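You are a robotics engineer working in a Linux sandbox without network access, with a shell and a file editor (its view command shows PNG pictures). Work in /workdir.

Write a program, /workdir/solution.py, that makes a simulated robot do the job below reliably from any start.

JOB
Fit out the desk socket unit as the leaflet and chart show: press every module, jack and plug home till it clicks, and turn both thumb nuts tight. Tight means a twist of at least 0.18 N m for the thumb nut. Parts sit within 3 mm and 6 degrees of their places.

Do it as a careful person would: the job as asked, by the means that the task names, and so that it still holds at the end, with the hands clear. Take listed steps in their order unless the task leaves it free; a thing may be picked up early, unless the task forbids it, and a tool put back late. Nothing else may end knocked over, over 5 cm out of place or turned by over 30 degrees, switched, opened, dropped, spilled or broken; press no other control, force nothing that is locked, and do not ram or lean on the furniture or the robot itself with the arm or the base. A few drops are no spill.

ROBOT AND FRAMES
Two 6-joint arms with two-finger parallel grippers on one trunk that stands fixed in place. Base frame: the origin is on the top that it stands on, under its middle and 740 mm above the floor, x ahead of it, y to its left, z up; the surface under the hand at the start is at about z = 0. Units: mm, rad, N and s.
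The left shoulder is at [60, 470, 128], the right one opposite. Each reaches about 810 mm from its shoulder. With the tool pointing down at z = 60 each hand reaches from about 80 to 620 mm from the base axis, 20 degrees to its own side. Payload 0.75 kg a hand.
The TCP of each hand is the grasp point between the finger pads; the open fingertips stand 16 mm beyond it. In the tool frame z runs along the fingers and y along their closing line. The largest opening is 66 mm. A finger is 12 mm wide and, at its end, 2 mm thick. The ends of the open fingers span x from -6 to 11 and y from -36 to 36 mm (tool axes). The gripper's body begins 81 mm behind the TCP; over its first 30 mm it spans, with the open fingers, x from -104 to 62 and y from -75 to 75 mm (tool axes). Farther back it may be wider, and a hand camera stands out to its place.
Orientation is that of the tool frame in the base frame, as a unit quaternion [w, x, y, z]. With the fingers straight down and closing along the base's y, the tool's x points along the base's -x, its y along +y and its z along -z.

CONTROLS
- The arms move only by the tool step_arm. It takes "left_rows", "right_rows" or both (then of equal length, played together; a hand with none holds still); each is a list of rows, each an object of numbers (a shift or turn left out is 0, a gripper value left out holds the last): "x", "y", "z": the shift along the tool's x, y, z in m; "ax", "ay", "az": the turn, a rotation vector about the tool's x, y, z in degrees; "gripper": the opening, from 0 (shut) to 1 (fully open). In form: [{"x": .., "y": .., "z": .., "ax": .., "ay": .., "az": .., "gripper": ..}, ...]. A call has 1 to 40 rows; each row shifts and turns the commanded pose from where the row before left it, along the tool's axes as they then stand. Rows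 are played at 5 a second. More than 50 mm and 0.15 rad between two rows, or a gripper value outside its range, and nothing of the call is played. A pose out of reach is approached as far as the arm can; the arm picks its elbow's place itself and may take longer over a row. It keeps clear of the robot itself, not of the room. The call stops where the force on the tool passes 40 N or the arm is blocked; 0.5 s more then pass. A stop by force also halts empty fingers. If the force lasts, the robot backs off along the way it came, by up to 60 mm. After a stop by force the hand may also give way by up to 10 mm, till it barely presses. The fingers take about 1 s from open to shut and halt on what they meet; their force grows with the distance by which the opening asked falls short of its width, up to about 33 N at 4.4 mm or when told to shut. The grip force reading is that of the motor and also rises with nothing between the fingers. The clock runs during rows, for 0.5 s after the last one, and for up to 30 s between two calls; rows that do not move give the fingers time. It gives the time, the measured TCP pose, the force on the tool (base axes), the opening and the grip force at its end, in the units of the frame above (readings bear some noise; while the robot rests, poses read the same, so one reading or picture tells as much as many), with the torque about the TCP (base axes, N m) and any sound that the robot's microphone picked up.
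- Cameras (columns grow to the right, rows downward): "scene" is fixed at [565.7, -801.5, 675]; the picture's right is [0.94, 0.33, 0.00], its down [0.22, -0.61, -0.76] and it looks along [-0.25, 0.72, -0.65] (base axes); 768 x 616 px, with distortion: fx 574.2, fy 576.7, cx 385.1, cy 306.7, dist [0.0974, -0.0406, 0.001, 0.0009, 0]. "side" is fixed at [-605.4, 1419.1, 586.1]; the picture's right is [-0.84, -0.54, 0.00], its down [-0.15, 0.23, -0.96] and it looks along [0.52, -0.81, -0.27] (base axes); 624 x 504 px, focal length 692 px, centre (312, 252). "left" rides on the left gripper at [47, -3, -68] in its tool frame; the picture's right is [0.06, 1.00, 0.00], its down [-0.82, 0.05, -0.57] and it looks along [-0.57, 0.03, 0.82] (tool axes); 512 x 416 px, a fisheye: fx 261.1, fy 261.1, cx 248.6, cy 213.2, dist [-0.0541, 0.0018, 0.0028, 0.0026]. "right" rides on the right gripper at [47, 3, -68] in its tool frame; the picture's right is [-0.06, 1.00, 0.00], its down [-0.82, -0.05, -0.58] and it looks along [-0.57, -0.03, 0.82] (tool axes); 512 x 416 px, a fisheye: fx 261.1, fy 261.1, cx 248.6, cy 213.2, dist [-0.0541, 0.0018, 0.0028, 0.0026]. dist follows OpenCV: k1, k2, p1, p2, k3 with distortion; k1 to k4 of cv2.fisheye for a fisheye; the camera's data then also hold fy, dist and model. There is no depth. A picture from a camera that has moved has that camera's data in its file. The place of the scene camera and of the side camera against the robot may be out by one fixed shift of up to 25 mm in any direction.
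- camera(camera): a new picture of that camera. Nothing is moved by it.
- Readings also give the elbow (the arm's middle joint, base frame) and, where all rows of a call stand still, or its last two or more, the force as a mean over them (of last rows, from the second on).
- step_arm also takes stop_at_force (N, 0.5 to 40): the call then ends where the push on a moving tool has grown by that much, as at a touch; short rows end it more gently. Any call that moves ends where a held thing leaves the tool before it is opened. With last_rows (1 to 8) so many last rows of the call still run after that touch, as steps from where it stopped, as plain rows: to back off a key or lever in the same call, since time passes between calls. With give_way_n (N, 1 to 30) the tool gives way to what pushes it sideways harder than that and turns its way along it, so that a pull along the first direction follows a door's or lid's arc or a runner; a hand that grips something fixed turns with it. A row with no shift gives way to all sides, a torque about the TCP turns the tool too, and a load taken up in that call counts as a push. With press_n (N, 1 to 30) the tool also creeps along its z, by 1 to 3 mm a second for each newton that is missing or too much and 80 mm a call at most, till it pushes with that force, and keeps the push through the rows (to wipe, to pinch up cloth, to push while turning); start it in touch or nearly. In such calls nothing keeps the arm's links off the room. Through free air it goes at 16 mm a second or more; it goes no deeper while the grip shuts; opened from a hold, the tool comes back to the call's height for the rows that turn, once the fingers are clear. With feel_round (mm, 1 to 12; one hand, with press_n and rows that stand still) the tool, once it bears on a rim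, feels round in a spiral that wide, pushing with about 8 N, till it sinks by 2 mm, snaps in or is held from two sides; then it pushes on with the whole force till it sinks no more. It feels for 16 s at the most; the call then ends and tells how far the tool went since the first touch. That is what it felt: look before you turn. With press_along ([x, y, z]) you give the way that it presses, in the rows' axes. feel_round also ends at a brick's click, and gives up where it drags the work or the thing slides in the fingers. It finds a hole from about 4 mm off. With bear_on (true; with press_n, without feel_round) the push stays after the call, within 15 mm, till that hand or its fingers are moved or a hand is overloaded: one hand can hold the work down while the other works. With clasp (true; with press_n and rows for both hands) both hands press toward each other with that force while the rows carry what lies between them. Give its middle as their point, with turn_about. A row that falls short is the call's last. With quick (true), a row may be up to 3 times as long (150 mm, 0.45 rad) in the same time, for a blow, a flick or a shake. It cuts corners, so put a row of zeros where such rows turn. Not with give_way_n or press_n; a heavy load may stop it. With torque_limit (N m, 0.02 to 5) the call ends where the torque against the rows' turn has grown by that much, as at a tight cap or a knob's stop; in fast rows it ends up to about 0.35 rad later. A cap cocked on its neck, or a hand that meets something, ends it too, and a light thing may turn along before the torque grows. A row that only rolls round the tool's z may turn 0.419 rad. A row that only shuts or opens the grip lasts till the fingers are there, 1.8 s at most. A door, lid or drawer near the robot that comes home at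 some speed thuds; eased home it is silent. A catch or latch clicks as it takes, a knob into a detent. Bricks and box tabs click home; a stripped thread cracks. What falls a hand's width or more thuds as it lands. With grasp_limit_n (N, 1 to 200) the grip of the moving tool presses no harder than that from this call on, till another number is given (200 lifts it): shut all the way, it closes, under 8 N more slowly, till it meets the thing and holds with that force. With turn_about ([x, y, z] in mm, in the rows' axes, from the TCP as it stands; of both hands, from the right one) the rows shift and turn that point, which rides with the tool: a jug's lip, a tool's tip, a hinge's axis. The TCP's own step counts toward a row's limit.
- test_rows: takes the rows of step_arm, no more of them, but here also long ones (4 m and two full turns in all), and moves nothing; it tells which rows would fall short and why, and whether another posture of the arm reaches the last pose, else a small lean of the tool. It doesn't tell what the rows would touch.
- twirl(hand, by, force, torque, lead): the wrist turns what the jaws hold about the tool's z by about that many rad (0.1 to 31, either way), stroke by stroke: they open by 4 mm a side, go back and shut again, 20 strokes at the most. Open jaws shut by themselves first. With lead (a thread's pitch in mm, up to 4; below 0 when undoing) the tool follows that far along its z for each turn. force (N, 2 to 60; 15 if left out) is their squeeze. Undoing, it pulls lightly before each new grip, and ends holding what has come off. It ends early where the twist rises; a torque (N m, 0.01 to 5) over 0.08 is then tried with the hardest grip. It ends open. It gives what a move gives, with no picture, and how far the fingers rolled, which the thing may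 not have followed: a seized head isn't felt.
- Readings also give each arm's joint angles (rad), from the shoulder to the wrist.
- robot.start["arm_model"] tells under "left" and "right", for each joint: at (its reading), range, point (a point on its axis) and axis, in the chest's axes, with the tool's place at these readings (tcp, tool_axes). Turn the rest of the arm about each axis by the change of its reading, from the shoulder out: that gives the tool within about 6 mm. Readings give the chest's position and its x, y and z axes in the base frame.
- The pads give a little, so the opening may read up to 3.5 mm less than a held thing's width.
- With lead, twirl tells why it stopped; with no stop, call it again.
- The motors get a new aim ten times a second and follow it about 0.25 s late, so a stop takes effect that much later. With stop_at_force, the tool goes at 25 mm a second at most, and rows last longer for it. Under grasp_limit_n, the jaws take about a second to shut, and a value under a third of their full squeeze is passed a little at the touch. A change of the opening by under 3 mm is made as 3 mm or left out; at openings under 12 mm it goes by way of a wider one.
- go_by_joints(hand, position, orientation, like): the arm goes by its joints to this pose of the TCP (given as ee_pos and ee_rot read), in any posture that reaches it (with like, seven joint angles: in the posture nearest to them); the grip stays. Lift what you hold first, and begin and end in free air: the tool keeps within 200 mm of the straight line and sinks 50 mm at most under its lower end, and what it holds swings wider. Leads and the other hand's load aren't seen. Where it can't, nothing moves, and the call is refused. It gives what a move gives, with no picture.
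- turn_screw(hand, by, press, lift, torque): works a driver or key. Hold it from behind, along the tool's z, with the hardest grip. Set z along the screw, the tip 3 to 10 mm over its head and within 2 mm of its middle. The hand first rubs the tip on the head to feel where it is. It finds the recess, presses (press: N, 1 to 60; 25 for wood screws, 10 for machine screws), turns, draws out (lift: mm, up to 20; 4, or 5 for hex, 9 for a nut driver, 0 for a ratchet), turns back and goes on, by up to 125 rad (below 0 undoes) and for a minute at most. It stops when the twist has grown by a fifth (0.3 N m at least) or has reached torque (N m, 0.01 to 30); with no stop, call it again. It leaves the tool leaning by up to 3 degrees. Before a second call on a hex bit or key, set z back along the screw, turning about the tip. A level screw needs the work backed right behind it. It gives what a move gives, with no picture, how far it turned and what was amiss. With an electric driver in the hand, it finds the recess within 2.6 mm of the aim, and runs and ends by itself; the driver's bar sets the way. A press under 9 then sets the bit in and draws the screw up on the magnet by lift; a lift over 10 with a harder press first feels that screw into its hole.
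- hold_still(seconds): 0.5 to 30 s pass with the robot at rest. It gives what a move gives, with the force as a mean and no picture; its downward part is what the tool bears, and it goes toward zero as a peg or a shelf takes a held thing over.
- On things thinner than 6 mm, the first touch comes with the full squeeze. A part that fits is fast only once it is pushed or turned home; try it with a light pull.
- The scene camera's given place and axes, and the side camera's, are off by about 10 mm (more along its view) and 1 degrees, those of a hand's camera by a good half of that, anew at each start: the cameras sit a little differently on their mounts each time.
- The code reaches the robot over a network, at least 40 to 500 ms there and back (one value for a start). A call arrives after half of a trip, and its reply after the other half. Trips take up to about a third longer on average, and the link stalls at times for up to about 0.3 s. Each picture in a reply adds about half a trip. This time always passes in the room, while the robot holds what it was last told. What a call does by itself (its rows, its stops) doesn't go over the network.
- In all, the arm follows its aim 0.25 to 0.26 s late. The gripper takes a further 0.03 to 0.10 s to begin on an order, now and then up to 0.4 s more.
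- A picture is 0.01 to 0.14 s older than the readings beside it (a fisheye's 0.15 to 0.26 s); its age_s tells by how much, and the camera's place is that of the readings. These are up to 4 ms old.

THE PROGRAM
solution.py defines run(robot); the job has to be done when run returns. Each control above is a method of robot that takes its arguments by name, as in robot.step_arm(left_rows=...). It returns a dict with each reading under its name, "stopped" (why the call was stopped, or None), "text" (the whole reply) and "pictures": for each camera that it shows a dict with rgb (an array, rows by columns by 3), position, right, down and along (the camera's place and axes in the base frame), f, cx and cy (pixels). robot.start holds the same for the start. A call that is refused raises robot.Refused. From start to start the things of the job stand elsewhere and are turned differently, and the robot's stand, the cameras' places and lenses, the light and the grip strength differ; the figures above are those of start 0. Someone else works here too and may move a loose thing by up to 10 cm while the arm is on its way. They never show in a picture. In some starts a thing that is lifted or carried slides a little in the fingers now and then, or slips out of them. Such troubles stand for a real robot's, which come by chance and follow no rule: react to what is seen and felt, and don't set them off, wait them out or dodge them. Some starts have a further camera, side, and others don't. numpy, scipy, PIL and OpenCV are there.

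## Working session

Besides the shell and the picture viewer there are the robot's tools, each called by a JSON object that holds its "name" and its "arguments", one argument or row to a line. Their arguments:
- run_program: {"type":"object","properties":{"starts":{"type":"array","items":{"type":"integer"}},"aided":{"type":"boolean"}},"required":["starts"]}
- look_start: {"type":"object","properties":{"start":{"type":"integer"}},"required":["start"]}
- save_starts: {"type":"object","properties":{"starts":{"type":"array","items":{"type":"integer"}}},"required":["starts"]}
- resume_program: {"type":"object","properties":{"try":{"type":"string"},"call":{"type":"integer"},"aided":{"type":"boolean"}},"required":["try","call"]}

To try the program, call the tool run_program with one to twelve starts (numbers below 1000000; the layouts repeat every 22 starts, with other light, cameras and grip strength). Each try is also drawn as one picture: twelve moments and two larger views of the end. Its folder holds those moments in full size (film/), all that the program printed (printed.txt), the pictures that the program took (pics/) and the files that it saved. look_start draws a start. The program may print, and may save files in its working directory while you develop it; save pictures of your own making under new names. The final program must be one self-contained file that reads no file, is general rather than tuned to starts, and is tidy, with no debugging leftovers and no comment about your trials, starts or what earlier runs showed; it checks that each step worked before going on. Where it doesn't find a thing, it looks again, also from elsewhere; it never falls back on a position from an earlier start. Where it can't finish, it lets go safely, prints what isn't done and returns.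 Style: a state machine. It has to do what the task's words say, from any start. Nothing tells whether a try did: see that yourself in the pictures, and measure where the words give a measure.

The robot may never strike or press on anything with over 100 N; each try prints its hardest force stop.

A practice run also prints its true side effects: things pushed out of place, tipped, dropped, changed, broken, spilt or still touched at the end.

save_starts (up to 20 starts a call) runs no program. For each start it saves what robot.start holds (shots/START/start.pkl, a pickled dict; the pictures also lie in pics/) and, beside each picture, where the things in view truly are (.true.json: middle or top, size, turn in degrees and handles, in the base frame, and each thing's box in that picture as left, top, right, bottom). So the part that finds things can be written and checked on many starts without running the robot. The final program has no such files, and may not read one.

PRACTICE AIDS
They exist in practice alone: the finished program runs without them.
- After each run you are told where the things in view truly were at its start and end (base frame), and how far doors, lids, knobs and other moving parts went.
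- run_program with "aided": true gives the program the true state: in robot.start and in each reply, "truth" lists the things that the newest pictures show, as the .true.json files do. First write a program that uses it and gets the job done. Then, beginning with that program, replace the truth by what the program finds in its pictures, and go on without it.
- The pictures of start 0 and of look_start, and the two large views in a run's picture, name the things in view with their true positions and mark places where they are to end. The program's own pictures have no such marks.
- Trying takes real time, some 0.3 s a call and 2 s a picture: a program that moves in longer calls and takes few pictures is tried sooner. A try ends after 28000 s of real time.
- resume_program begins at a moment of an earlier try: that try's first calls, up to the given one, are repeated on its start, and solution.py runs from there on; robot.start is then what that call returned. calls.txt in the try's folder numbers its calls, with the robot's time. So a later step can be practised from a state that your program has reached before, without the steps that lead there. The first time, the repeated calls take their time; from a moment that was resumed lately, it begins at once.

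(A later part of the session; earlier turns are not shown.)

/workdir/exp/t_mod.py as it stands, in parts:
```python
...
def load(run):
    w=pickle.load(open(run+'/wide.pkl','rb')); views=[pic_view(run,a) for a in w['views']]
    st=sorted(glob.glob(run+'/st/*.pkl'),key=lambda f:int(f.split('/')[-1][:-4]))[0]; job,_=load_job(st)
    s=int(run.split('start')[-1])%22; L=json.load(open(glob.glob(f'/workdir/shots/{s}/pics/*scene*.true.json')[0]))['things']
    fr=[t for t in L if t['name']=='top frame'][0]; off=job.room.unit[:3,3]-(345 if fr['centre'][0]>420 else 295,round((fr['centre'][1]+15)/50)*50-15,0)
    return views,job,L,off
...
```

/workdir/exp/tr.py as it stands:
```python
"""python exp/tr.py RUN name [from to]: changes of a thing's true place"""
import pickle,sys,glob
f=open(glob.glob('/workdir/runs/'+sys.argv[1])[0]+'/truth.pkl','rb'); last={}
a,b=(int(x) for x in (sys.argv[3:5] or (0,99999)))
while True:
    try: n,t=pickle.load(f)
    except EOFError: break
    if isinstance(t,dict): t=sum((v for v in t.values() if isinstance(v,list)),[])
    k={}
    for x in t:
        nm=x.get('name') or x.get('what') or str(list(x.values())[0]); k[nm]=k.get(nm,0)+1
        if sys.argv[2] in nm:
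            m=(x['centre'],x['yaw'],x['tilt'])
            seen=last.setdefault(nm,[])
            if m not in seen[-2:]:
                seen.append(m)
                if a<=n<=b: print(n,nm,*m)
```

View /workdir/runs/036_start54/pics/796_left.png

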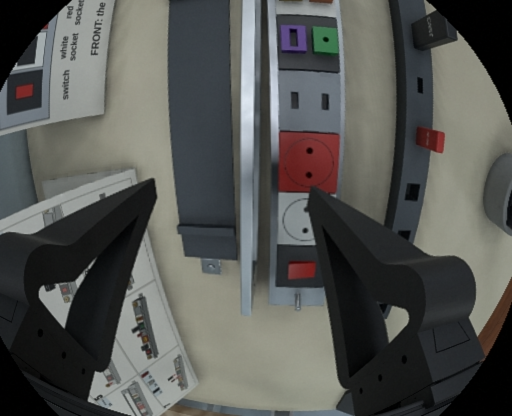

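```bash
cd /workdir; cat src/h_survey.py
```

```text
# ---------------------------------------------------------------- getting to know the arms and the table

CALIBRATION_SIGHTS = ((-30, 150, 200), (-40, 60, 190), (-20, 170, 190), (-50, 0, 200), (-10, -40, 190), (-70, 120, 190))
SURVEY_POINTS = ((250, 40), (430, 40), (440, 250), (440, 470), (260, 470), (250, 260), (90, 290), (100, 100))
PAD = TIP - 4 * EZ
SLID = 4.0
# How a held thing may have slipped: a little, far, or askew between the pads. For each, the turns to try (degrees about
# the tool's axes), the shifts' reach, how many fits, how far they may twist, and by how much they have to be better.
SLIPS = ((np.outer(range(-24, 25, 6), EY), 7.5, 6, 0.7, 0.025), (np.outer(range(-120, 121, 6), EY), 15, 20, 0.7, 0.04),
         (np.array(list(itertools.product(range(-21, 22, 7), (-10, 0, 10), range(-21, 22, 7)))), 3, 12, 4, 0.05))


def search_unit(view, T, reach):
    """Find the unit when it is up to reach (mm) from T. Its bays look alike, so a far search also tries one bay further."""
    def best(starts):
        return best_fit([view], UNIT, starts, firm(30, 6), reaches=(10, 7, 5, 3, 2), most=400)

    poses = turned(T, view.on_plane(view.centre, 30)[0], np.arange(-6, 7, 2))
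    poses = [shifted(S, d + EZ * z) for d in level_shifts(reach + 15, 45) for z in ((-11, 0, 11) if reach > 20 else (0,)) for S in poses]
    fit = best(best_starts([view], UNIT, poses, level_shifts(min(reach, 24), 3), 5 + reach // 6, most=160, apart=8))
    return best([fit.T @ pose(EY * PITCH * k) for k in range(-2, 3)]) if reach > 30 else fit


def see_fingers(views, geometry):
    """The camera's pose against the fingers, from views with the same opening."""
    fingers, kept = finger_shape(views[0].opening), [(v.T, v.free) for v in views]
    for view in views:
        view.T, view.free = geometry.mount, view.unmasked
    fit = max((fit_shape(views, fingers, pose(shift), firm(4, 0.6), reaches=(9, 5, 3, 2), anchor=pose())
               for shift in ((0, 0, 0), (0, 0, 3), (0, 0, -3), (2, 0, 0), (-2, 0, 0), (0, 2, 0), (0, -2, 0))), key=lambda f: f.score)
    for view, (T, free) in zip(views, kept):
        view.T, view.free = T, free
    return inv(fit.T) @ geometry.mount, fit.score


class Scout(Mover):
    """Learns the arms' errors from pictures of the unit, and finds out where things are."""

    def look(self, arm):
        view = super().look(arm)
        view.table, view.limbs = self.room.table_tints.get(arm.hand), self.limbs(self.other(arm)) + self.limbs(arm)[:1]
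        return view

    def calibrate(self, arm, calibration, reach):
        """Look at the unit in several postures, and at the hand's own fingers."""
        room, side, views, good = self.room, SIDE[arm.hand], [], 0
        for x, y, distance in ((None, None, None),) + CALIBRATION_SIGHTS:
            goal = self.vantage(arm, apply(room.unit, (x, y * side, 30)), distance, views, 0.3)[0] if views else pose((270, 70 * side, 200), DOWN)
            if goal is None:
                continue
            self.travel(arm, goal, OPENING)
            views.append(self.look(arm))
            fit = search_unit(views[-1], room.unit, (reach, 24, 24, 12)[min(good, 3)])
            log("cal", arm.hand, "%.2f" % fit.score, difference(fit.T, room.unit)[:3])
            if fit.score > 0.5:
                calibration.add(views[-1], fit)
                calibration.solve(3)
                room.unit, good = calibration.unit, good + 1
        if good < 4:
            raise Trouble("the unit is not to be seen")
        arm.geometry.eye, score = see_fingers(views[:3], arm.geometry)
        log("fingers %.2f" % score)
        calibration.solve()
        return views

    def survey(self):
        """Calibrate both arms and take pictures of the whole table."""
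        room, views = self.room, []
        calibration = Calibration({hand: arm.geometry for hand, arm in self.arms.items()}, room.unit)
        for arm, reach in zip(self.arms.values(), (105, 45)):
            self.park(self.other(arm))
            views += self.calibrate(arm, calibration, reach)
            for x, y in SURVEY_POINTS:
                goal, _ = self.vantage(arm, np.array([x, y * SIDE[arm.hand], 0.0]), 235)
                if goal is not None:
                    self.travel(arm, goal, OPENING)
                    views.append(self.look(arm))
                    fit = fit_shape(views[-1:], UNIT, room.unit, firm(3, 0.7))
                    if fit.score > 0.5 and fit.seen > 60:
                        calibration.add(views[-1], fit)
                        calibration.solve()
                        room.unit = calibration.unit
        return [self.registered(view) for view in views]

    def registered(self, view):
        """A wide view, set right by the calibration and by the unit in it."""
        geometry = self.arms[view.hand].geometry
        view.T, view.free = geometry.tool(view.q) @ geometry.eye, view.unmasked.copy()
        mask_own_fingers(view, geometry.eye, view.opening)
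        for boxes, T, margin in view.limbs:
            for box in boxes:
                strike_out(view, apply(inv(view.T) @ T, surface(box + [[-margin], [margin]], 25)))
        fit = fit_shape([view], UNIT, self.room.unit, firm(1.5, 0.3), self.room.shapes()[1:])
        if fit.score > 0.5 and fit.seen > 60:
            view.T = self.room.unit @ inv(fit.T) @ view.T
        read_table(view, self.room)
        return view

    def glance(self, point, distance, taken, slant_cost=1.0):
        """A list with a picture of a point, unlike those taken, or an empty one if no hand gets there."""
        options = [(self.vantage(arm, point, distance, taken, slant_cost), arm) for arm in self.arms.values()]
        (goal, _), arm = min(options, key=lambda o: o[0][1] + norm(o[1].tool[:3, 3] - point) / 300)
        if goal is None:
            return []
        self.park(self.other(arm))
        self.travel(arm, goal, OPENING)
        return [self.registered(self.look(arm))]

    def seek(self, things, around, views=()):
        """Look for things until they are sure: round a point, in the bays, then all over the table; closely where one may be."""
        room, views, neared = self.room, list(views), []
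        bays = [apply(room.unit, (0, bay_y(k), 4)) for k in range(1, 8) if not any(t.home and t.seat[1] == bay_y(k) for t in room.things)]
        sights = [(bay, 175, 4.0) for bay in bays[::2]] + [(np.array([x, y * side, 0.0]), 200, 1.0) for x, y in SURVEY_POINTS for side in (1, -1)]
        if around is not None:
            around = around * (1, 1, 0)
            sights = [(around, 200, 1.0)] * 2 + sorted(sights, key=lambda sight: norm(sight[0] - around))
        while True:
            if len(views) > 1:
                find_things(views, things, room, False, bays)
            log("seek", len(views), [(t.name, round(t.merit, 2), None if t.pose is None else t.middle.round()) for t in things])
            things = [t for t in things if t.merit < SURE]
            fresh = [t for t in things if t.pose is not None and all(norm(t.middle - point) > 15 for point in neared)]
            things = [t for t in things if t in fresh or t.merit < CREDIBLE]
            if fresh:
                neared.append(fresh[0].middle)
                for _ in range(2):
                    views += self.glance(neared[-1], 135, views[-1:], 0.7)
            elif things and sights:
                point, distance, slant_cost = sights.pop(0)
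                views += self.glance(point, distance, views[-30:], slant_cost)
            else:
                return

    def seek_frame(self, frame):
        views = []
        for y in (200, 60, -60, -200):
            views += self.glance(apply(self.room.unit, (FRAME_X / 2, y, 25)), 230, views)
        find_frame(views, frame, self.room, (0, STAND_TOP, HOUSING_TOP, 50, STUD_TOP), 120, 20)

    def sight_frame(self, view, frame, T, end, reach, pitch=0):
        """Fit the frame to a close view of one of its ends, which is within a reach (mm) of T's; it may hang from it by a pitch (degrees)."""
        others, point = self.room.shapes([frame]), apply(T, end)
        poses = [pose(point, exp_rot(T[:3, 0] * rad(turn))) @ pose(-point) @ T for turn in range(-pitch, pitch + 1)]
        shifts = (level_shifts(reach, 1)[:, None] + np.outer(np.arange(-(reach // 2), reach // 2 + 1), 2 * EZ)).reshape(-1, 3)
        fits = [fit_shape([view], frame.shape, S, firm((1.5, 1.5, 0.7), 0.6, lever=S[:3, :3] @ end), others)
                for S in [T] + best_starts([view], frame.shape, poses, shifts, 4, others, 150, 2)]
        fit = max(fits, key=lambda f: f.score - 0.02 * abs((apply(f.T, end) - point)[2]))
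        log("  frame %.2f" % fit.score, apply(fit.T, end) - point, np.degrees(difference(fit.T, T)[3:]))
        show(view, "frame", frame, fit.T, end)
        return fit

    def sight_lying(self, view, thing, reach):
        """Set a thing's pose right by a close view. Returns how the arm misplaces things there, if the unit is near enough to tell."""
        others, local = self.room.shapes([thing]), apply(inv(self.room.unit), thing.middle)
        error = self.sight_place(view, local, []) if norm(UNIT.points - local, axis=1).min() < 45 else pose()
        starts = best_starts([view], thing.shape, turned(thing.pose, thing.middle, np.arange(-2, 3) * reach / 1.5), level_shifts(reach, 1.5), 2, others, 100, 2)
        known, fit = settle([view], thing, [thing.pose], others), settle([view], thing, starts or [thing.pose], others)
        fit = fit if fit.merit > known.merit + 0.03 else known
        log("  lying %.2f %.2f" % (fit.merit, fit.score), difference(fit.T, thing.pose) * (1, 1, 1, 57, 57, 57))
        show(view, "lying", thing, fit.T)
        if fit.merit > LIKELY or fit.score > 0.6:
            thing.pose = fit.T
        elif shown(view, apply(thing.pose, thing.shape.inner), others).mean() > 0.4:
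            thing.lose(thing.middle)
            raise Trouble("it is no longer there")
        return error

    def fit_load(self, view, arm, give, others):
        """The fit of a held thing near where it is known to sit, with some give (mm, degrees), and the best of all the ways
        in which it may have slid or turned between the fingers."""
        thing, R, pad, T = arm.load, arm.tool[:3, :3], apply(arm.tool, PAD), arm.tool @ arm.known_grasp
        shape = thing.shape

        def fitted(start, shift, turn):
            fit = fit_shape([view], shape, start, firm(shift, turn, R, pad - start[:3, 3]), others, (4, 3, 2), most=300)
            astray = box_distance(apply(inv(fit.T), pad + 2 * R[:, 2]) - shape.middle, (shape.hi - shape.lo) / 2)
            fit.merit = merit_of([view], thing, fit.T, others) - 0.03 * astray
            return fit

        near = best = fitted(T, *give)
        for turns, reach, count, twist, margin in SLIPS:
            poses = [pose(pad, exp_rot(R @ rad(turn))) @ pose(-pad) @ T for turn in turns]
            starts = best_starts([view], shape, poses, level_shifts(reach, 1.5)[:, (0, 2, 1)] @ R.T, count, others, 100, 2)
            rival = max((fitted(start, (1.3, give[0][1] + twist / 5, 1.3), (twist, 3, twist)) for start in starts), key=lambda fit: fit.merit)
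            best = rival if rival.merit > best.merit + margin else best
            if best.score > 0.55:
                break
        log("  load %.2f %.2f" % (near.merit, near.score), (inv(arm.tool) @ near.T - arm.known_grasp)[:3, 3], np.degrees(R.T @ difference(near.T, T)[3:]), arm.width, *(() if best is near else ("best %.2f %.2f" % (best.merit, best.score), (inv(arm.tool) @ best.T - arm.known_grasp)[:3, 3], np.degrees(R.T @ difference(best.T, T)[3:]))))
        show(view, "load", thing, near.T)
        show(view, "rival", thing, best.T) if best is not near else None
        return near, best

    def sight_load(self, arm, view):
        """Set right how a held thing sits in the fingers, by the hand's own view. Returns False if it seems to have slid.

        That view tells little along its own line, so it may only raise a doubt."""
        near, best = self.fit_load(view, arm, ((0.8, 0.35, 0.5), (0.7, 1, 0.7)), self.room.shapes())
        if near.score > 0.4 and crosswise(view, arm.load, near.T):
            arm.hold(arm.load, arm.known_grasp @ QUARTER_TURN, arm.held_width)
            return False
        arm.doubt = (best.merit - near.merit) * (arm.load.shape.apart(best.T, near.T) > SLID) + max(0.3 - near.score, 0)
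        arm.grasp = inv(view.tool) @ near.T
        arm.seeming_grasp = inv(view.tool) @ (best if arm.doubt > arm.leeway else near).T
        return arm.doubt <= arm.leeway

    def sight_load_sidelong(self, arm, view):
        """Learn anew how a held thing sits in the fingers, by a view from the other hand."""
        _, best = self.fit_load(view, arm, ((1.5, 0.8, 1.5), (0.7, 2, 0.7)), [(solid_shape(gripper_boxes(arm.width)), arm.tool)])
        if best.score > 0.35 and arm.load.shape.apart(best.T, arm.tool @ arm.known_grasp) > 0.7 * SLID:
            grasp = inv(arm.tool) @ best.T
            arm.hold(arm.load, shifted(grasp, EY * apply(arm.known_grasp @ inv(grasp), PAD)[1]), arm.held_width)
        self.sight_load(arm, self.look(arm))
        arm.leeway = max(arm.leeway, arm.doubt + 0.03)

    def sight_place(self, view, point, others, host=None):
        """Set a close view right by what is fitted round a point of the unit. Returns how the arm misplaces that point's surroundings."""
        room = self.room
        origin = room.unit @ pose(point)
        fitted = [t for t in room.placed() if t.home]
        loose = [(t.shape, t.pose) for t in room.placed(fitted)] + others
        near = joined([(UNIT, inv(origin) @ room.unit)] + [(t.shape, inv(origin) @ t.pose) for t in fitted], 85)
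        starts = [origin] + best_starts([view], near, [origin], level_shifts(4, 1), 1, loose, 200)
        fit = best_fit([view], near, starts, firm((1.5, 1.5, 0.7), 0.25), loose, reaches=(5, 3, 2), anchor=origin)
        error = fit.T @ inv(origin) if fit.score > 0.3 else pose()
        log("  place %.2f %d" % (fit.score, fit.seen), (fit.T - origin)[:3, 3])
        if host:
            around = [(t.shape, error @ t.pose) for t in fitted if t is not host] + loose
            fit = fit_shape([view], host.shape, error @ host.pose, firm((0.5, 0.5, 0.3), (0.2, 0.2, 0.7)), around, (3, 2))
            error = fit.T @ inv(host.pose) if fit.score > 0.4 else error
            log("  host %.2f %d" % (fit.score, fit.seen), apply(error, origin[:3, 3]) - origin[:3, 3])
        view.T = inv(error) @ view.T
        return error

    def sight_seated(self, view, thing):
        """Set right the pose of a thing that is in its seat or over it. Returns the fit's merit and the arm's error there."""
        error = self.sight_place(view, thing.seat + EZ * thing.kind.depth, [], thing.host)
        seat, others = self.room.seat_near(thing, thing.pose), self.room.shapes([thing])
        fit = fit_in_hole([view], thing, seat, np.r_[(thing.pose - seat)[2, 3], thing.heights], others)
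        thing.pose = fit.T
        log("  seated %.2f %.2f" % (fit.merit, fit.score), difference(fit.T, seat) * (1, 1, 1, 57, 57, 57))
        show(view, "seated", thing, fit.T)
        return fit.merit, error
```

```bash
cd /workdir; cat src/e_rcontrol.py; grep -n "def load_job" -A22 exp/lib.py
```

```text
# ---------------------------------------------------------------- moving the arms

class Trouble(Exception):
    """A step did not go as it should."""


def friction(hand, q):
    """How far each joint hangs from its command, and how far it trails it when it moves (rad)."""
    load = weight_torques(*chain(hand, q))
    return (np.array([0, 2.3 + 1.9 * load[1], 8.5, 10 * load[3], 7 * load[4], 0]) / 1000,
            np.array([2.5, 3.4 + 1.25 * abs(load[1]), 7.6, 2, 2.9, 2.3]) / 1000)


STIFFNESS = np.array([60, 265, 227, 40, 60, 10.0])
EMPTY, LEEWAY = 1.8, 0.06


class Arm:
    """One arm: its readings, the command that it is believed to hold, and its load with its pose in the tool's axes."""

    def __init__(self, hand, start):
        self.hand = hand
        self.offset, self.offset_sums = np.zeros(6), (np.eye(6) * 0.02, np.zeros(6))
        self.read(start)
        self.geometry = Geometry(hand, inv(forward(hand, self.q)) @ View(start["pictures"][hand]).T)
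        self.command, self.bias, self.lean, self.travelled = self.q.copy(), np.zeros((2, 6)), np.zeros(6), False
        self.hold(None, None, 0.0)

    def hold(self, load, grasp, width):
        """Note a new, well known hold. A later view that doubts it by no more than the leeway is not believed."""
        self.load, self.held_width, self.doubt, self.leeway = load, width, 0.0, LEEWAY
        self.grasp = self.known_grasp = self.seeming_grasp = grasp

    def read(self, reply):
        """Take a reply's readings. The tool's position reads finer than the joint angles, and so sets them right."""
        angles = np.delete(reply[self.hand + "_joint angles"], 2)
        points, axes, T = chain(self.hand, angles)
        slopes = np.cross(axes, T[:3, 3] - points).T
        self.reading = forward(self.hand, angles + np.linalg.pinv(slopes) @ (reply[self.hand + "_ee_pos"] - T[:3, 3]))
        self.q = backward(self.hand, shifted(self.reading, self.offset[:3] + self.reading[:3, :3] @ self.offset[3:]))
        self.width, self.squeeze = reply[self.hand + "_width"], reply[self.hand + "_finger_force"]
        self.force, self.torque = np.array(reply[self.hand + "_ft_force"]), np.array(reply[self.hand + "_torque"])

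    def read_picture(self, view):
        """Take the finer pose that comes with a picture, and learn how the plain readings differ from it."""
        T = view.T @ inv(self.geometry.given_mount)
        self.q = backward(self.hand, T)
        A, gap = np.c_[np.eye(3), T[:3, :3]], T[:3, 3] - self.reading[:3, 3]
        if norm(gap - A @ self.offset) < 4:
            self.offset_sums = self.offset_sums[0] + A.T @ A, self.offset_sums[1] + A.T @ gap
            self.offset = np.linalg.solve(*self.offset_sums)

    def as_read(self, q):
        """The tool's pose at some joint angles, as the plain readings would give it."""
        T = forward(self.hand, q)
        return shifted(T, -self.offset[:3] - T[:3, :3] @ self.offset[3:])

    @property
    def tool(self):
        return self.geometry.tool(self.q)

    def joints(self, T):
        q = self.geometry.joints(T)
        if np.isnan(q).any():
            raise Trouble("a pose is out of reach")
        return q

    def line(self, A, B, step=10.0):
        """Joint angles along the straight way between two tool poses."""
        d = difference(B, A)
        n = max(1, math.ceil(max(norm(d[:3]) / step, norm(d[3:]) / (step * 0.006))))
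        return [self.joints(nudged(A, d * i / n)) for i in range(1, n + 1)]

    def through(self, stops):
        """Joint angles, closely spaced, from here through the stops."""
        way = [self.q]
        for stop in stops:
            way += list(np.linspace(way[-1], stop, 2 + int(np.abs((stop - way[-1]) * (1, 1, 1, 0.5, 0.5, 0.3)).max() / 0.025))[1:])
        return np.array(way)

    def paced(self, way, gaps):
        """One set of joint angles a row along a way: slower at both ends and where the gaps to other things are small."""
        T = forward(self.hand, way)
        lengths = np.maximum(norm(np.diff(T[:, :3, 3], axis=0), axis=1) / 38, norm(np.diff(T[:, :3, :3], axis=0), axis=(1, 2)) / 0.18)
        along = np.r_[0, np.cumsum(lengths / np.clip(np.minimum(gaps[1:], gaps[:-1]) / 24, 0.25, 1) + 1e-6)]
        steps = np.r_[0.6, np.ones(max(0, math.ceil(along[-1] - 1.45))), 0.6, 0.25]
        marks = np.cumsum(steps) / steps.sum() * along[-1]
        return list(np.array([np.interp(marks, along, column) for column in way.T]).T)

    def commands(self, way):
        """The commands that make the joints follow a way despite their friction, ending with that friction relaxed."""
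        self.lean, last, out = np.zeros(6), self.q, []
        for q in way:
            self.lean = np.clip(self.lean + (q - last) / 0.0015, -1, 1)
            hang, trail = friction(self.hand, q)
            out.append(q - hang + self.bias.mean(0) + (trail + (self.bias[1] - self.bias[0]) / 2) * self.lean)
            last = q
        return out + [out[-1], last - hang + self.bias.mean(0)]

    def learn(self, goal):
        """After a slow move: note by how much each joint misses its goal when it comes from this side, and less so from the other."""
        self.bias += (goal - self.q) * np.abs(self.lean) * (0.5 + 0.25 * np.outer((-1, 1), self.lean))

    def bearing(self, point, force):
        """The command that makes the soft joints, from where they are, bear on a point with a force (N)."""
        points, axes, _ = chain(self.hand, self.q)
        return self.q - friction(self.hand, self.q)[0] + self.bias.mean(0) + np.cross(axes, point - points) @ force / 1000 / STIFFNESS

    def rows(self, commands):
        """Rows of step_arm that lead through the commands; a step too long for one row is split."""
        rows, here = [], self.as_read(self.command)
        for command in commands:
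            goal = self.as_read(command)
            d = difference(goal, here)
            n = max(1, math.ceil(norm(d[:3]) / 49), math.ceil(norm(d[3:]) / 0.148))
            for _ in range(n):
                then = nudged(here, d / n)
                step = inv(here) @ then
                rows.append(dict(zip(("x", "y", "z", "ax", "ay", "az"),
                                     np.r_[step[:3, 3] / 1000, np.degrees(log_rot(step[:3, :3]))].tolist())))
                here = then
        self.command = commands[-1] if commands else self.command
        return rows


class Body:
    """The robot's calls, with both arms' readings kept up to date."""

    def __init__(self, robot):
        self.robot = robot
        self.arms = {hand: Arm(hand, robot.start) for hand in HANDS}
        self.text, self.stopped, self.sounds, self.pictures = "", None, [], 0
        for arm in self.arms.values():
            self.relax(arm)

    def call(self, name, **arguments):
        try:
            reply = getattr(self.robot, name)(**arguments)
        except self.robot.Refused as refusal:
            log("REFUSED", name, refusal)
            raise Trouble(f"the robot refused: {refusal}") from None
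        for arm in self.arms.values():
            arm.read(reply)
        self.text, self.stopped = self.text + reply["text"], reply["stopped"]
        self.sounds += re.findall(r"snap|pop|click", " ".join(re.findall(r"heard:(.*)", reply["text"])))

    def relax(self, arm):
        """Command an arm to stay just where it is, so that it presses on nothing and its command is known again."""
        arm.command, arm.bias, stopped = arm.q - friction(arm.hand, arm.q)[0], np.zeros((2, 6)), self.stopped
        T, arm.travelled = arm.as_read(arm.command), False
        with contextlib.suppress(Trouble):
            self.call("go_by_joints", hand=arm.hand, position=T[:3, 3].tolist(), like=np.insert(arm.q, 2, 0).tolist(),
                      orientation=np.roll(Rotation.from_matrix(T[:3, :3]).as_quat(), 1).tolist())
        self.stopped = stopped

    def play(self, commands, widths=None, **options):
        """Play each arm's commands together. Returns whether all ran to their end."""
        rows = {arm: arm.rows(own) for arm, own in commands.items()}
        count = max(map(len, rows.values()))
        for arm, own in rows.items():
            own += [{"x": 0.0} for _ in range(count - len(own))]
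            if widths and arm in widths:
                own[0]["gripper"] = min(1.0, widths[arm] / OPENING)
        self.text = ""
        for i in range(0, count, 40):
            self.call("step_arm", **{arm.hand + "_rows": own[i:i + 40] for arm, own in rows.items()}, **options)
            whole = not self.stopped and "out of reach" not in self.text
            if not whole or "press_n" in options:
                for arm in rows:
                    self.relax(arm)
            if any(arm.load and arm.width < EMPTY for arm in self.arms.values()):
                raise Trouble("a thing left the fingers")
            if not whole:
                return False
        return True

    def follow(self, ways, widths=None, slow=True):
        """Follow ways through free air. A slow move starts from a known command, and where it ends tells of the friction."""
        for arm in ways:
            if slow and arm.travelled:
                self.relax(arm)
        if not self.play({arm: arm.commands(way) for arm, way in ways.items()}, widths):
            raise Trouble(f"a move was cut short: {self.stopped or 'out of reach'}")
        for arm, way in ways.items():
            log("   off", arm.hand[0], (forward(arm.hand, arm.q) - forward(arm.hand, way[-1]))[:3, 3], arm=arm, way=way, slow=slow)
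            if slow:
                arm.learn(way[-1])
            else:
                arm.bias, arm.travelled = np.zeros((2, 6)), True

    def roll(self, arm, angle, step, **options):
        """Turn the hand about its own axis. Returns whether it went all the way."""
        count = math.ceil(abs(angle) / step)
        self.call("step_arm", **{arm.hand + "_rows": [{"az": math.degrees(angle / count)}] * count}, **options)
        arm.command = arm.command - np.eye(6)[5] * SIDE[arm.hand] * angle
        if self.stopped:
            self.relax(arm)
        return not self.stopped

    def look(self, arm):
        view = View(self.robot.camera(camera=arm.hand)["pictures"][arm.hand])
        geometry, self.pictures = arm.geometry, self.pictures + 1
        arm.read_picture(view)
        view.number, view.hand, view.q, view.opening, view.tool = self.pictures, arm.hand, arm.q, arm.width, arm.tool
        view.T = view.tool @ geometry.eye
        view.unmasked = view.free.copy()
        mask_own_fingers(view, geometry.eye, arm.width)
        return view
45:def load_job(path):
46-    job,state,_=pickle.load(open(path,'rb')); fresh={t.name:t for t in make_things()}
47-    for t in job.room.things:
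48-        f=fresh[t.name]
49-        if job.plan and job.plan.thing is t: f.kind.grasps=t.kind.grasps
50-        t.kind,t.shape,t.seat,t.slot=f.kind,f.shape,f.seat,f.slot
51-        for k,x in f.__dict__.items(): t.__dict__.setdefault(k,x)
52-    return job,state
53-EYES={}
54-def pic_view(run,attrs,n=None):
55-    fs=sorted((f for f in glob.glob(run+'/pics/*.png') if not f.split('/')[-1].startswith('000')),key=lambda f:int(f.split('/')[-1].split('_')[0]))
56-    f=[fs[attrs['number']-1-attrs.get('first',0)]]; assert attrs['hand'] in f[0].split('/')[-1]
57-    tone=cv2.GaussianBlur(np.log1p(cv2.imread(f[0])[:,:,::-1].astype(np.float32)/24),(0,0),0.6)
58-    v=unpack((cv2.imencode('.png',np.round(tone*TONES).astype(np.uint8))[1],{k:x for k,x in attrs.items() if k!='tool'})); v.tool=attrs['tool']
59-    if run not in EYES:
60-        st=sorted(glob.glob(run+'/st/*.pkl'),key=lambda f:int(f.split('/')[-1][:-4]))[0]; EYES[run]={h:a.geometry.eye for h,a in pickle.load(open(st,'rb'))[0].body.arms.items()}
61-    mask_own_fingers(v,EYES[run][v.hand],v.opening); return v
62-def read_shows(run):
63-    out=[]; f=open(run+'/shows.pkl','rb')
64-    while True:
65-        try: out.append(pickle.load(f))
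66-        except EOFError: return out
67-def plots(panels,cols,out='/workdir/v/a.png',w=500,h=200):
```

```bash
cd /workdir; python exp/tr.py 035_start54 frame | head; sed -n 718,730p runs/035_start54/calls.txt; python - <<'E'
import pickle
f=open('/workdir/runs/036_start54/moves.pkl','rb')
for _ in range(4):
    m=pickle.load(f); print(m['n'],m['hand'],m.get('o'),m.get('stopped'),m.get('force'))
E
cat runs/036_start54/printed.txt | head -5
```

```text
1 top frame [395.0, -65.0, 17.0] -90.0 0
720 top frame [396.0, -65.0, 17.0] -90.0 0
721 top frame [396.0, -65.0, 76.0] -90.0 1
722 top frame [296.0, -65.0, 68.0] -90.0 4
725 top frame [296.0, -65.0, 68.0] -90.0 5
726 top frame [297.0, -64.0, 61.0] -90.0 2
728 top frame [295.0, -65.0, 43.0] -90.0 0
745 top frame [296.0, -65.0, 43.0] -90.0 0
753 top frame [296.0, -66.0, 43.0] -90.0 0
793 top frame [295.0, -66.0, 43.0] -90.0 0
718 1606.5 s step_arm
719 1608.2 s step_arm
720 1610.9 s step_arm
721 1614.1 s step_arm
722 1615.0 s go_by_joints
723 1615.9 s go_by_joints
724 1617.6 s hold_still
725 1623.3 s step_arm
726 1624.2 s go_by_joints
727 1625.9 s step_arm
728 1628.2 s step_arm
729 1630.7 s step_arm
730 1633.2 s step_arm
728 left {'press_n': 4, 'press_along': [0.003085805382596917, -0.0006685516589970406, 0.9999950154094873]} None [-0.2  1.2 -0.3]
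728 right {'press_n': 4, 'press_along': [0.003085805382596917, -0.0006685516589970406, 0.9999950154094873]} None [-2.1 -2.2  0.4]
729 left {'grasp_limit_n': 200} None [-0.6 -0.3 -0.5]
729 right {'grasp_limit_n': 200} None [-0.9 -0.8  0.1]
Not done: top frame, left thumb nut, right thumb nut, safety plug, charger, receiver, memory stick, video dongle
```

View /workdir/runs/036_start54/film.png

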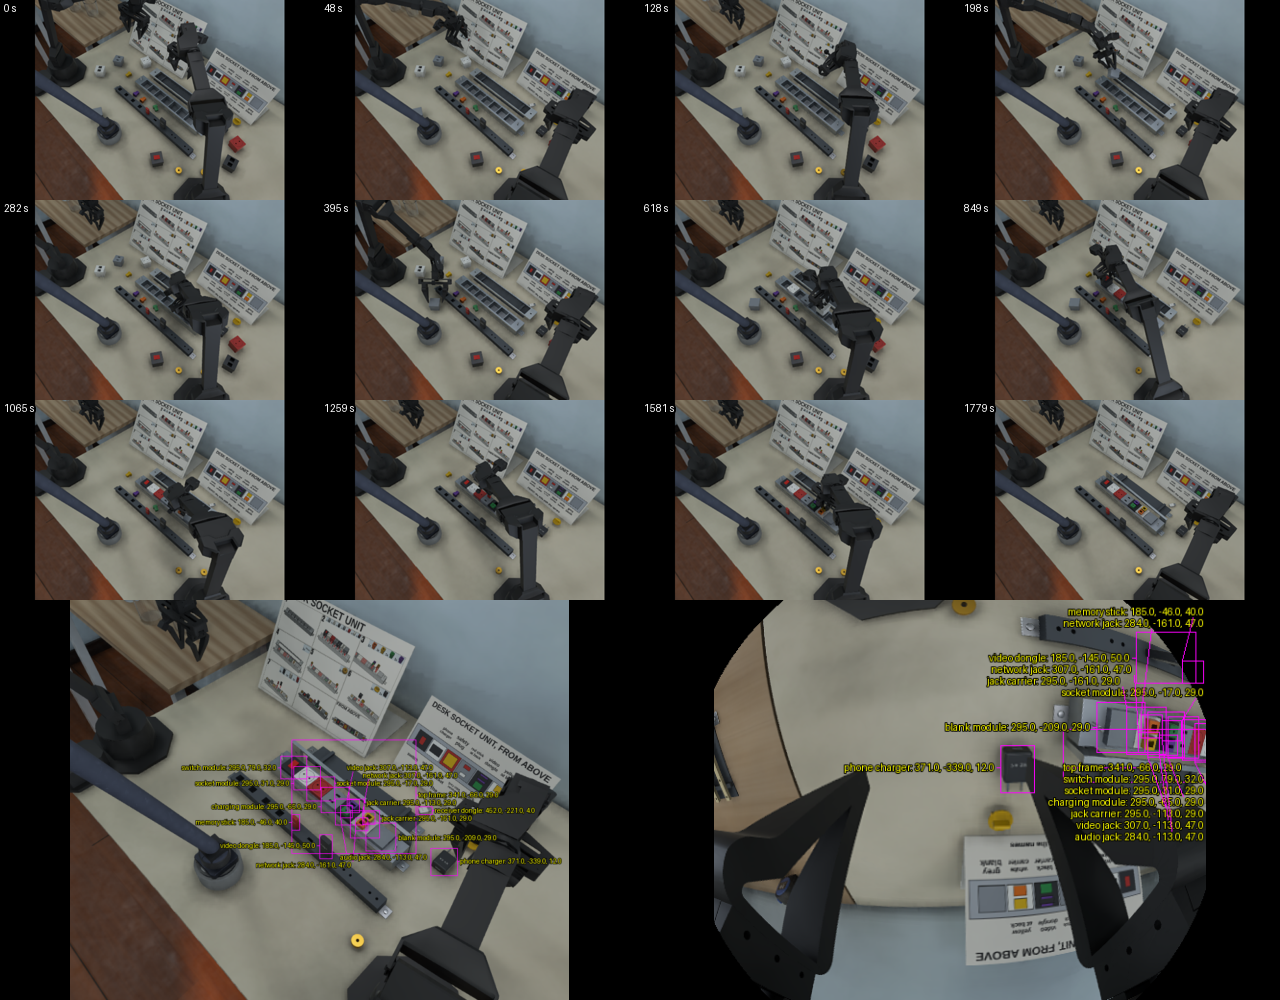

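```bash
cd /workdir; cat src/g_move.py; sed -n 283,378p src/k_job.py
```

```text
# ---------------------------------------------------------------- getting about

ROOMY = 24


def park_pose(hand):
    return pose((270, 420 * SIDE[hand], 220), DOWN)


def arm_gaps(arm, q, hulls, blocks, enough=ROOMY):
    """The clearance of the hand and the forearm at each of many joint angles."""
    upper, forearm, tool = arm.geometry.rough_links(q)
    return np.minimum.reduce([clearance(hulls, tool, blocks, enough), clearance(FOREARM_HULLS, forearm, blocks, enough),
                              clearance(hulls, inv(upper) @ tool, UPPER_BLOCKS, enough)])


class Mover(Body):
    """Moves the arms round what is known of the room."""

    def __init__(self, robot, room):
        super().__init__(robot)
        self.room = room

    def other(self, arm):
        return next(a for a in self.arms.values() if a is not arm)

    def hulls(self, arm, width=None):
        hulls = gripper_hulls(arm.width, arm.width if width is None else width)
        return hulls + shape_hulls(arm.load.shape, arm.grasp, 1.0) if arm.load else hulls

    def limbs(self, arm):
        """An arm's upper arm, forearm and hand, each as (boxes, pose, margin)."""
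        upper, forearm, _ = arm.geometry.rough_links(arm.q)
        return [(UPPER_BOXES, upper, 10), (FOREARM_BOXES, forearm, 10), (gripper_boxes(arm.width), arm.tool, 3)]

    def blocks(self, arm):
        """All that is in an arm's way: the other arm too, and the height of a thing that was moved unseen."""
        other = self.other(arm)
        more = self.limbs(other) + [slab(42)]
        if other.load:
            more.append((other.load.shape.boxes, other.tool @ other.grasp, 0))
        return self.room.blocks(more=more)

    def routes(self, arm, goal):
        """Ways to the goal, from the direct one to those that go high and round."""
        def rise(T, height):
            lift = height - T[2, 3]
            stops = arm.geometry.rough_joints(shifted(T, np.outer(np.arange(1, 5) / 4, EZ * max(lift, 0))))
            return list(stops[np.isfinite(strain(stops))]) if lift > 0 else []

        def withdrawal(T):
            stop = arm.geometry.rough_joints(T @ pose((0, 0, -45)))
            return ([stop], T @ pose((0, 0, -45))) if np.isfinite(strain(stop)) else ([], T)

        here, there, end = arm.tool, goal, arm.joints(goal)
        yield [end]
        for height in (90, 125, 170, 230):
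            yield rise(here, height) + rise(there, height)[::-1] + [end]
        (out, here), (into, there) = withdrawal(here), withdrawal(there)
        middles = [[]] + [[arm.joints(pose((x, y * SIDE[arm.hand], 260), DOWN))] for x, y in ((300, 200), (300, 420), (230, 100))]
        for middle, height in itertools.product(middles, (150, 240)):
            yield out + rise(here, height) + middle + rise(there, height)[::-1] + into + [end]

    def route(self, arm, goal, width=None):
        """The rows' joint angles for the first way that is clear, or else for the clearest."""
        hulls, blocks, best = self.hulls(arm, width), self.blocks(arm), (-np.inf, None, None)
        for stops in self.routes(arm, goal):
            way = arm.through(stops)
            gaps = arm_gaps(arm, way, hulls, blocks)
            along = np.r_[0, np.cumsum(norm(np.diff(forward(arm.hand, way)[:, :3, 3], axis=0), axis=1))]
            wanted = np.minimum(15, np.minimum(gaps[0] + 0.12 * along, gaps[-1] + 0.12 * (along[-1] - along)) - 1)
            merit = (gaps - wanted).min()
            if merit > best[0]:
                best = merit, way, gaps
            if merit >= 0:
                break
        _, way, gaps = best
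        if gaps[-1] < -1 or gaps.min() < min(gaps[0] - 2, gaps[-1] - 2, 3):
            raise Trouble("no clear way")
        return arm.paced(way, gaps)

    def travel(self, arm, goal, width=None):
        self.follow({arm: self.route(arm, goal, width)}, None if width is None else {arm: width}, slow=False)

    def slide(self, arm, goal, step=7.0):
        self.follow({arm: arm.line(arm.tool, goal, step)})

    def hover(self, arm, goal, point, tolerance):
        """Slide to a pose, and again till a point that rides with the tool is within a tolerance (mm) of its place."""
        for _ in range(4):
            self.slide(arm, goal, 3)
            if norm((apply(arm.tool, point) - apply(goal, point)) * (1, 1, 0.6)) < tolerance:
                break

    def touch(self, arm, goal):
        """Bring the fingertips lightly down on what they would meet at about a pose, and return their height."""
        self.hover(arm, lifted(goal, 4), TIP, 1.2)
        way, heights = arm.line(arm.tool, lifted(goal, -1), 1.0), []
        for depth in range(2, 8):
            self.play({arm: arm.commands(way)[:-1]})
            heights.append(apply(arm.tool, TIP)[2])
            log("  touch", depth, "%.2f" % (heights[-1] - apply(goal, TIP)[2]), arm.force)
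            if heights[-1] - apply(goal, TIP)[2] + depth - 1 > 2 and len(heights) > 1 and heights[-2] - heights[-1] < 0.3:
                break
            way = [arm.joints(lifted(goal, -depth))]
        return heights[-1]

    def withdraw(self, arm, distance, way=None):
        """Go straight back, or along a given way, gently at first and as far as the arm reaches; upward where its back is not clear."""
        marks = np.r_[0, np.arange(3, min(distance, 10), 3), np.linspace(min(distance, 14), distance, 1 + int(distance // 14))]
        poses = shifted(arm.tool, np.outer(marks, -arm.tool[:3, 2] if way is None else way))
        gaps = clearance(BODY_HULLS, poses, self.room.blocks(), 3)
        if way is None and gaps.min() < gaps[0] - 1:
            last = np.argmax(gaps < gaps[0] - 1) - 1
            poses[last:] = lifted(poses[last], marks[last:, None] - marks[last])
        count = np.isfinite(strain(arm.geometry.rough_joints(poses[1:]))).cumprod().sum()
        if count:
            self.follow({arm: [arm.joints(T) for T in poses[1:count + 1]]})

    def park(self, arm):
        if norm(arm.tool[:3, 3] - park_pose(arm.hand)[:3, 3]) > 40:
            self.travel(arm, park_pose(arm.hand))

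    def grip(self, widths, squeeze=200):
        if not any(self.play({arm: [arm.command] * 4 for arm in widths}, widths, grasp_limit_n=squeeze) for _ in range(2)):
            raise Trouble(f"the fingers were stopped: {self.stopped}")

    def vantage(self, arm, target, distance, taken=(), slant_cost=1.0):
        """A tool pose from which the hand's camera sees a point well, unlike the views already taken, and its cost."""
        slants = [(0, 0)] + [(rad(slant), azimuth) for slant in (15, 30, 45) for azimuth in circle_steps(30)]
        R = np.concatenate([rot_z(azimuth) @ rot_y(slant) @ DOWN @ rot_z(circle_steps(30)) for slant, azimuth in slants])
        places = target - R[:, :, 2] * distance
        tools = pose(places, R @ rot_x(rad(-10))) @ inv(arm.geometry.eye)
        q = arm.geometry.rough_joints(tools)
        cost = strain(q) + slant_cost * (angle_to(R[:, :, 2], -EZ) / 25) ** 2 + 0.1 * np.nan_to_num(np.abs(q - arm.q)).sum(1)
        for view in taken:
            cost += 3 * np.exp(-(angle_to(-R[:, :, 2], unit(view.T[:3, 3] - target)) / 25) ** 2)
            cost += 2 * np.exp(-(np.nan_to_num((q - view.q) * (1, 1, 1, 1.5, 1.5, 0.8)) ** 2).sum(1)) * (view.hand == arm.hand)
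        best = np.argsort(cost)[:80]
        best = best[np.isfinite(cost[best])]
        best = best[arm_gaps(arm, q[best], self.hulls(arm, OPENING), self.room.blocks(more=[slab(45)])) > 12]
        return (tools[best[0]], cost[best[0]]) if len(best) else (None, np.inf)
        body.travel(taker, backed(T @ grasp, 62), opening)
        views.append(body.look(taker))
        body.slide(taker, backed(T @ grasp, 22), 10)
        views.append(body.look(taker))
        hand = [(solid_shape(gripper_boxes(giver.width)), giver.tool)]
        fits = [fit_shape(views, thing.shape, shifted(T, d), firm(1.2, 0.8, lever=T[:3, :3] @ thing.shape.middle), hand, (5, 3, 2), T, 200)
                for d in np.r_[np.zeros((1, 3)), np.eye(3) * 2.5, np.eye(3) * -2.5]]
        fit = max(fits, key=lambda f: f.score - 0.01 * norm(f.T - T) ** 2)
        log("  offered %.2f" % fit.score, difference(fit.T, T) * (1, 1, 1, 57, 57, 57))
        show(views[1], "offered", thing, fit.T)
        if fit.score < 0.45 and not body.sight_load(giver, body.look(giver)):
            body.withdraw(taker, 50)
            return State.CHECK_HOLD
        T = fit.T if fit.score > 0.35 else T
        self.reach(taker, T @ grasp)
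        self.close_on(taker, number, T, opening)
        self.arm = taker
        self.let_go({giver: giver.held_width + 2 * PASS_SLACK}, 65, 0)
        steady = body.sight_load(taker, body.look(taker))
        body.park(giver)
        return State.DECIDE if steady else State.CHECK_HOLD

    def set_down(self):
        body, arm, thing, (place, opening) = self.body, self.arm, self.thing, self.detail
        self.attempt = arm.hand, place @ inv(arm.grasp)
        log("  down at", apply(place, thing.shape.middle), place[2, :3])
        body.park(body.other(arm))
        body.travel(arm, lifted(place, 50) @ inv(arm.grasp))
        if not body.sight_load(arm, body.look(arm)):
            return State.CHECK_HOLD
        body.slide(arm, lifted(place, 8) @ inv(arm.grasp), 10)
        body.slide(arm, lifted(place, -1) @ inv(arm.grasp), 2.5)
        height = (arm.tool @ arm.grasp - place)[2, 3]
        log("  down", (arm.tool @ arm.grasp - place)[:3, 3], arm.force)
        if height > 5:
            raise Trouble("something is under it")
        thing.pose, thing.merit = lifted(arm.tool @ arm.grasp, -height), SURE
        self.let_go({arm: opening})
        return State.CHOOSE

    def feel(self, arm, force):
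        """Press down and feel round for the hole."""
        self.body.play({arm: [arm.command] * 3}, press_n=force, feel_round=3, press_along=(-arm.tool[2, :3]).tolist())

    def push(self, arm, point, forces):
        """Push straight down at a point, ever harder till it clicks, and ease off."""
        for force in forces:
            if self.listen():
                break
            command = arm.bearing(point, -EZ * force)
            whole = self.body.play({arm: list(np.linspace(arm.command, command, 4)[1:]) + [command] * 3})
            log("  push", force, "%.1f" % apply(arm.tool, TIP)[2], arm.force)
            if not whole:
                break
        self.body.relax(arm)

    def sight_hole(self, view, seat):
        """Where the arm has to put its load for it to be at seat, by a view of both."""
        thing, mouth = self.thing, apply(inv(self.room.unit), seat[:3, 3]) + EZ * self.thing.kind.depth
        return self.body.sight_place(view, mouth, [(thing.shape, view.tool @ self.arm.grasp)], None if self.plan.aside else thing.host) @ seat

    def is_in(self, arm, seat):
        """Whether the held thing has clicked, or is seen to have entered its hole. Sets its pose if so."""
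        body, thing, height = self.body, self.thing, 0.0
        if not self.listen():
            view, arm.leeway = body.look(arm), LEEWAY
            body.sight_load(arm, view)
            held, others = view.tool @ arm.seeming_grasp, self.room.shapes()
            in_hand = merit_of([view], thing, held, others)
            off = difference(held, self.sight_hole(view, seat))
            in_hole = fit_in_hole([view], thing, seat, thing.heights, others)
            log("  in?", off * (1, 1, 1, 57, 57, 57), "hand %.2f hole %.2f" % (in_hand, in_hole.merit), (in_hole.T - seat)[2, 3])
            if norm(off[:2]) > 3 or norm(off[3:5]) > rad(10):
                off[2] = np.inf
            height = (in_hole.T - seat)[2, 3] if in_hole.merit > max(in_hand - 0.02, 0.68) else off[2]
            if height > thing.kind.depth - np.clip(0.33 * thing.kind.depth, 3, 9):
                return False
        thing.pose, thing.merit, thing.entered, thing.presses = lifted(seat, max(height, 0)), SURE, not self.plan.aside, 0
        return True

    def insert(self):
        """Bring the thing over its hole as the camera sees both, and feel it in."""
        body, arm, thing, (seat, opening) = self.body, self.arm, self.thing, self.detail
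        depth, self.attempt, thing.offered = thing.kind.depth, (arm.hand, seat @ inv(arm.grasp)), True
        inward, gentle = unit((shoulder(arm.hand) - seat[:3, 3]) * (1, 1, 0)), thing.on_trial or thing.kind is NUT or self.plan.aside
        body.park(body.other(arm))
        body.travel(arm, lifted(seat, depth + 38) @ inv(arm.grasp))
        for _ in range(3):
            body.slide(arm, lifted(seat, depth + 14) @ inv(arm.grasp))
            view = body.look(arm)
            if not body.sight_load(arm, view):
                body.withdraw(arm, 25, EZ)
                return State.CHECK_HOLD
            found, offset = self.sight_hole(view, seat), OFFSETS[thing.misses % len(OFFSETS)] @ np.array([inward, np.cross(EZ, inward)])
            body.hover(arm, shifted(found, EZ * (depth + 2.5) + offset) @ inv(arm.grasp), arm.grasp[:3, 3], 0.9)
            log("  over", (arm.tool @ arm.grasp - found)[:3, 3] - EZ * depth, inward)
```

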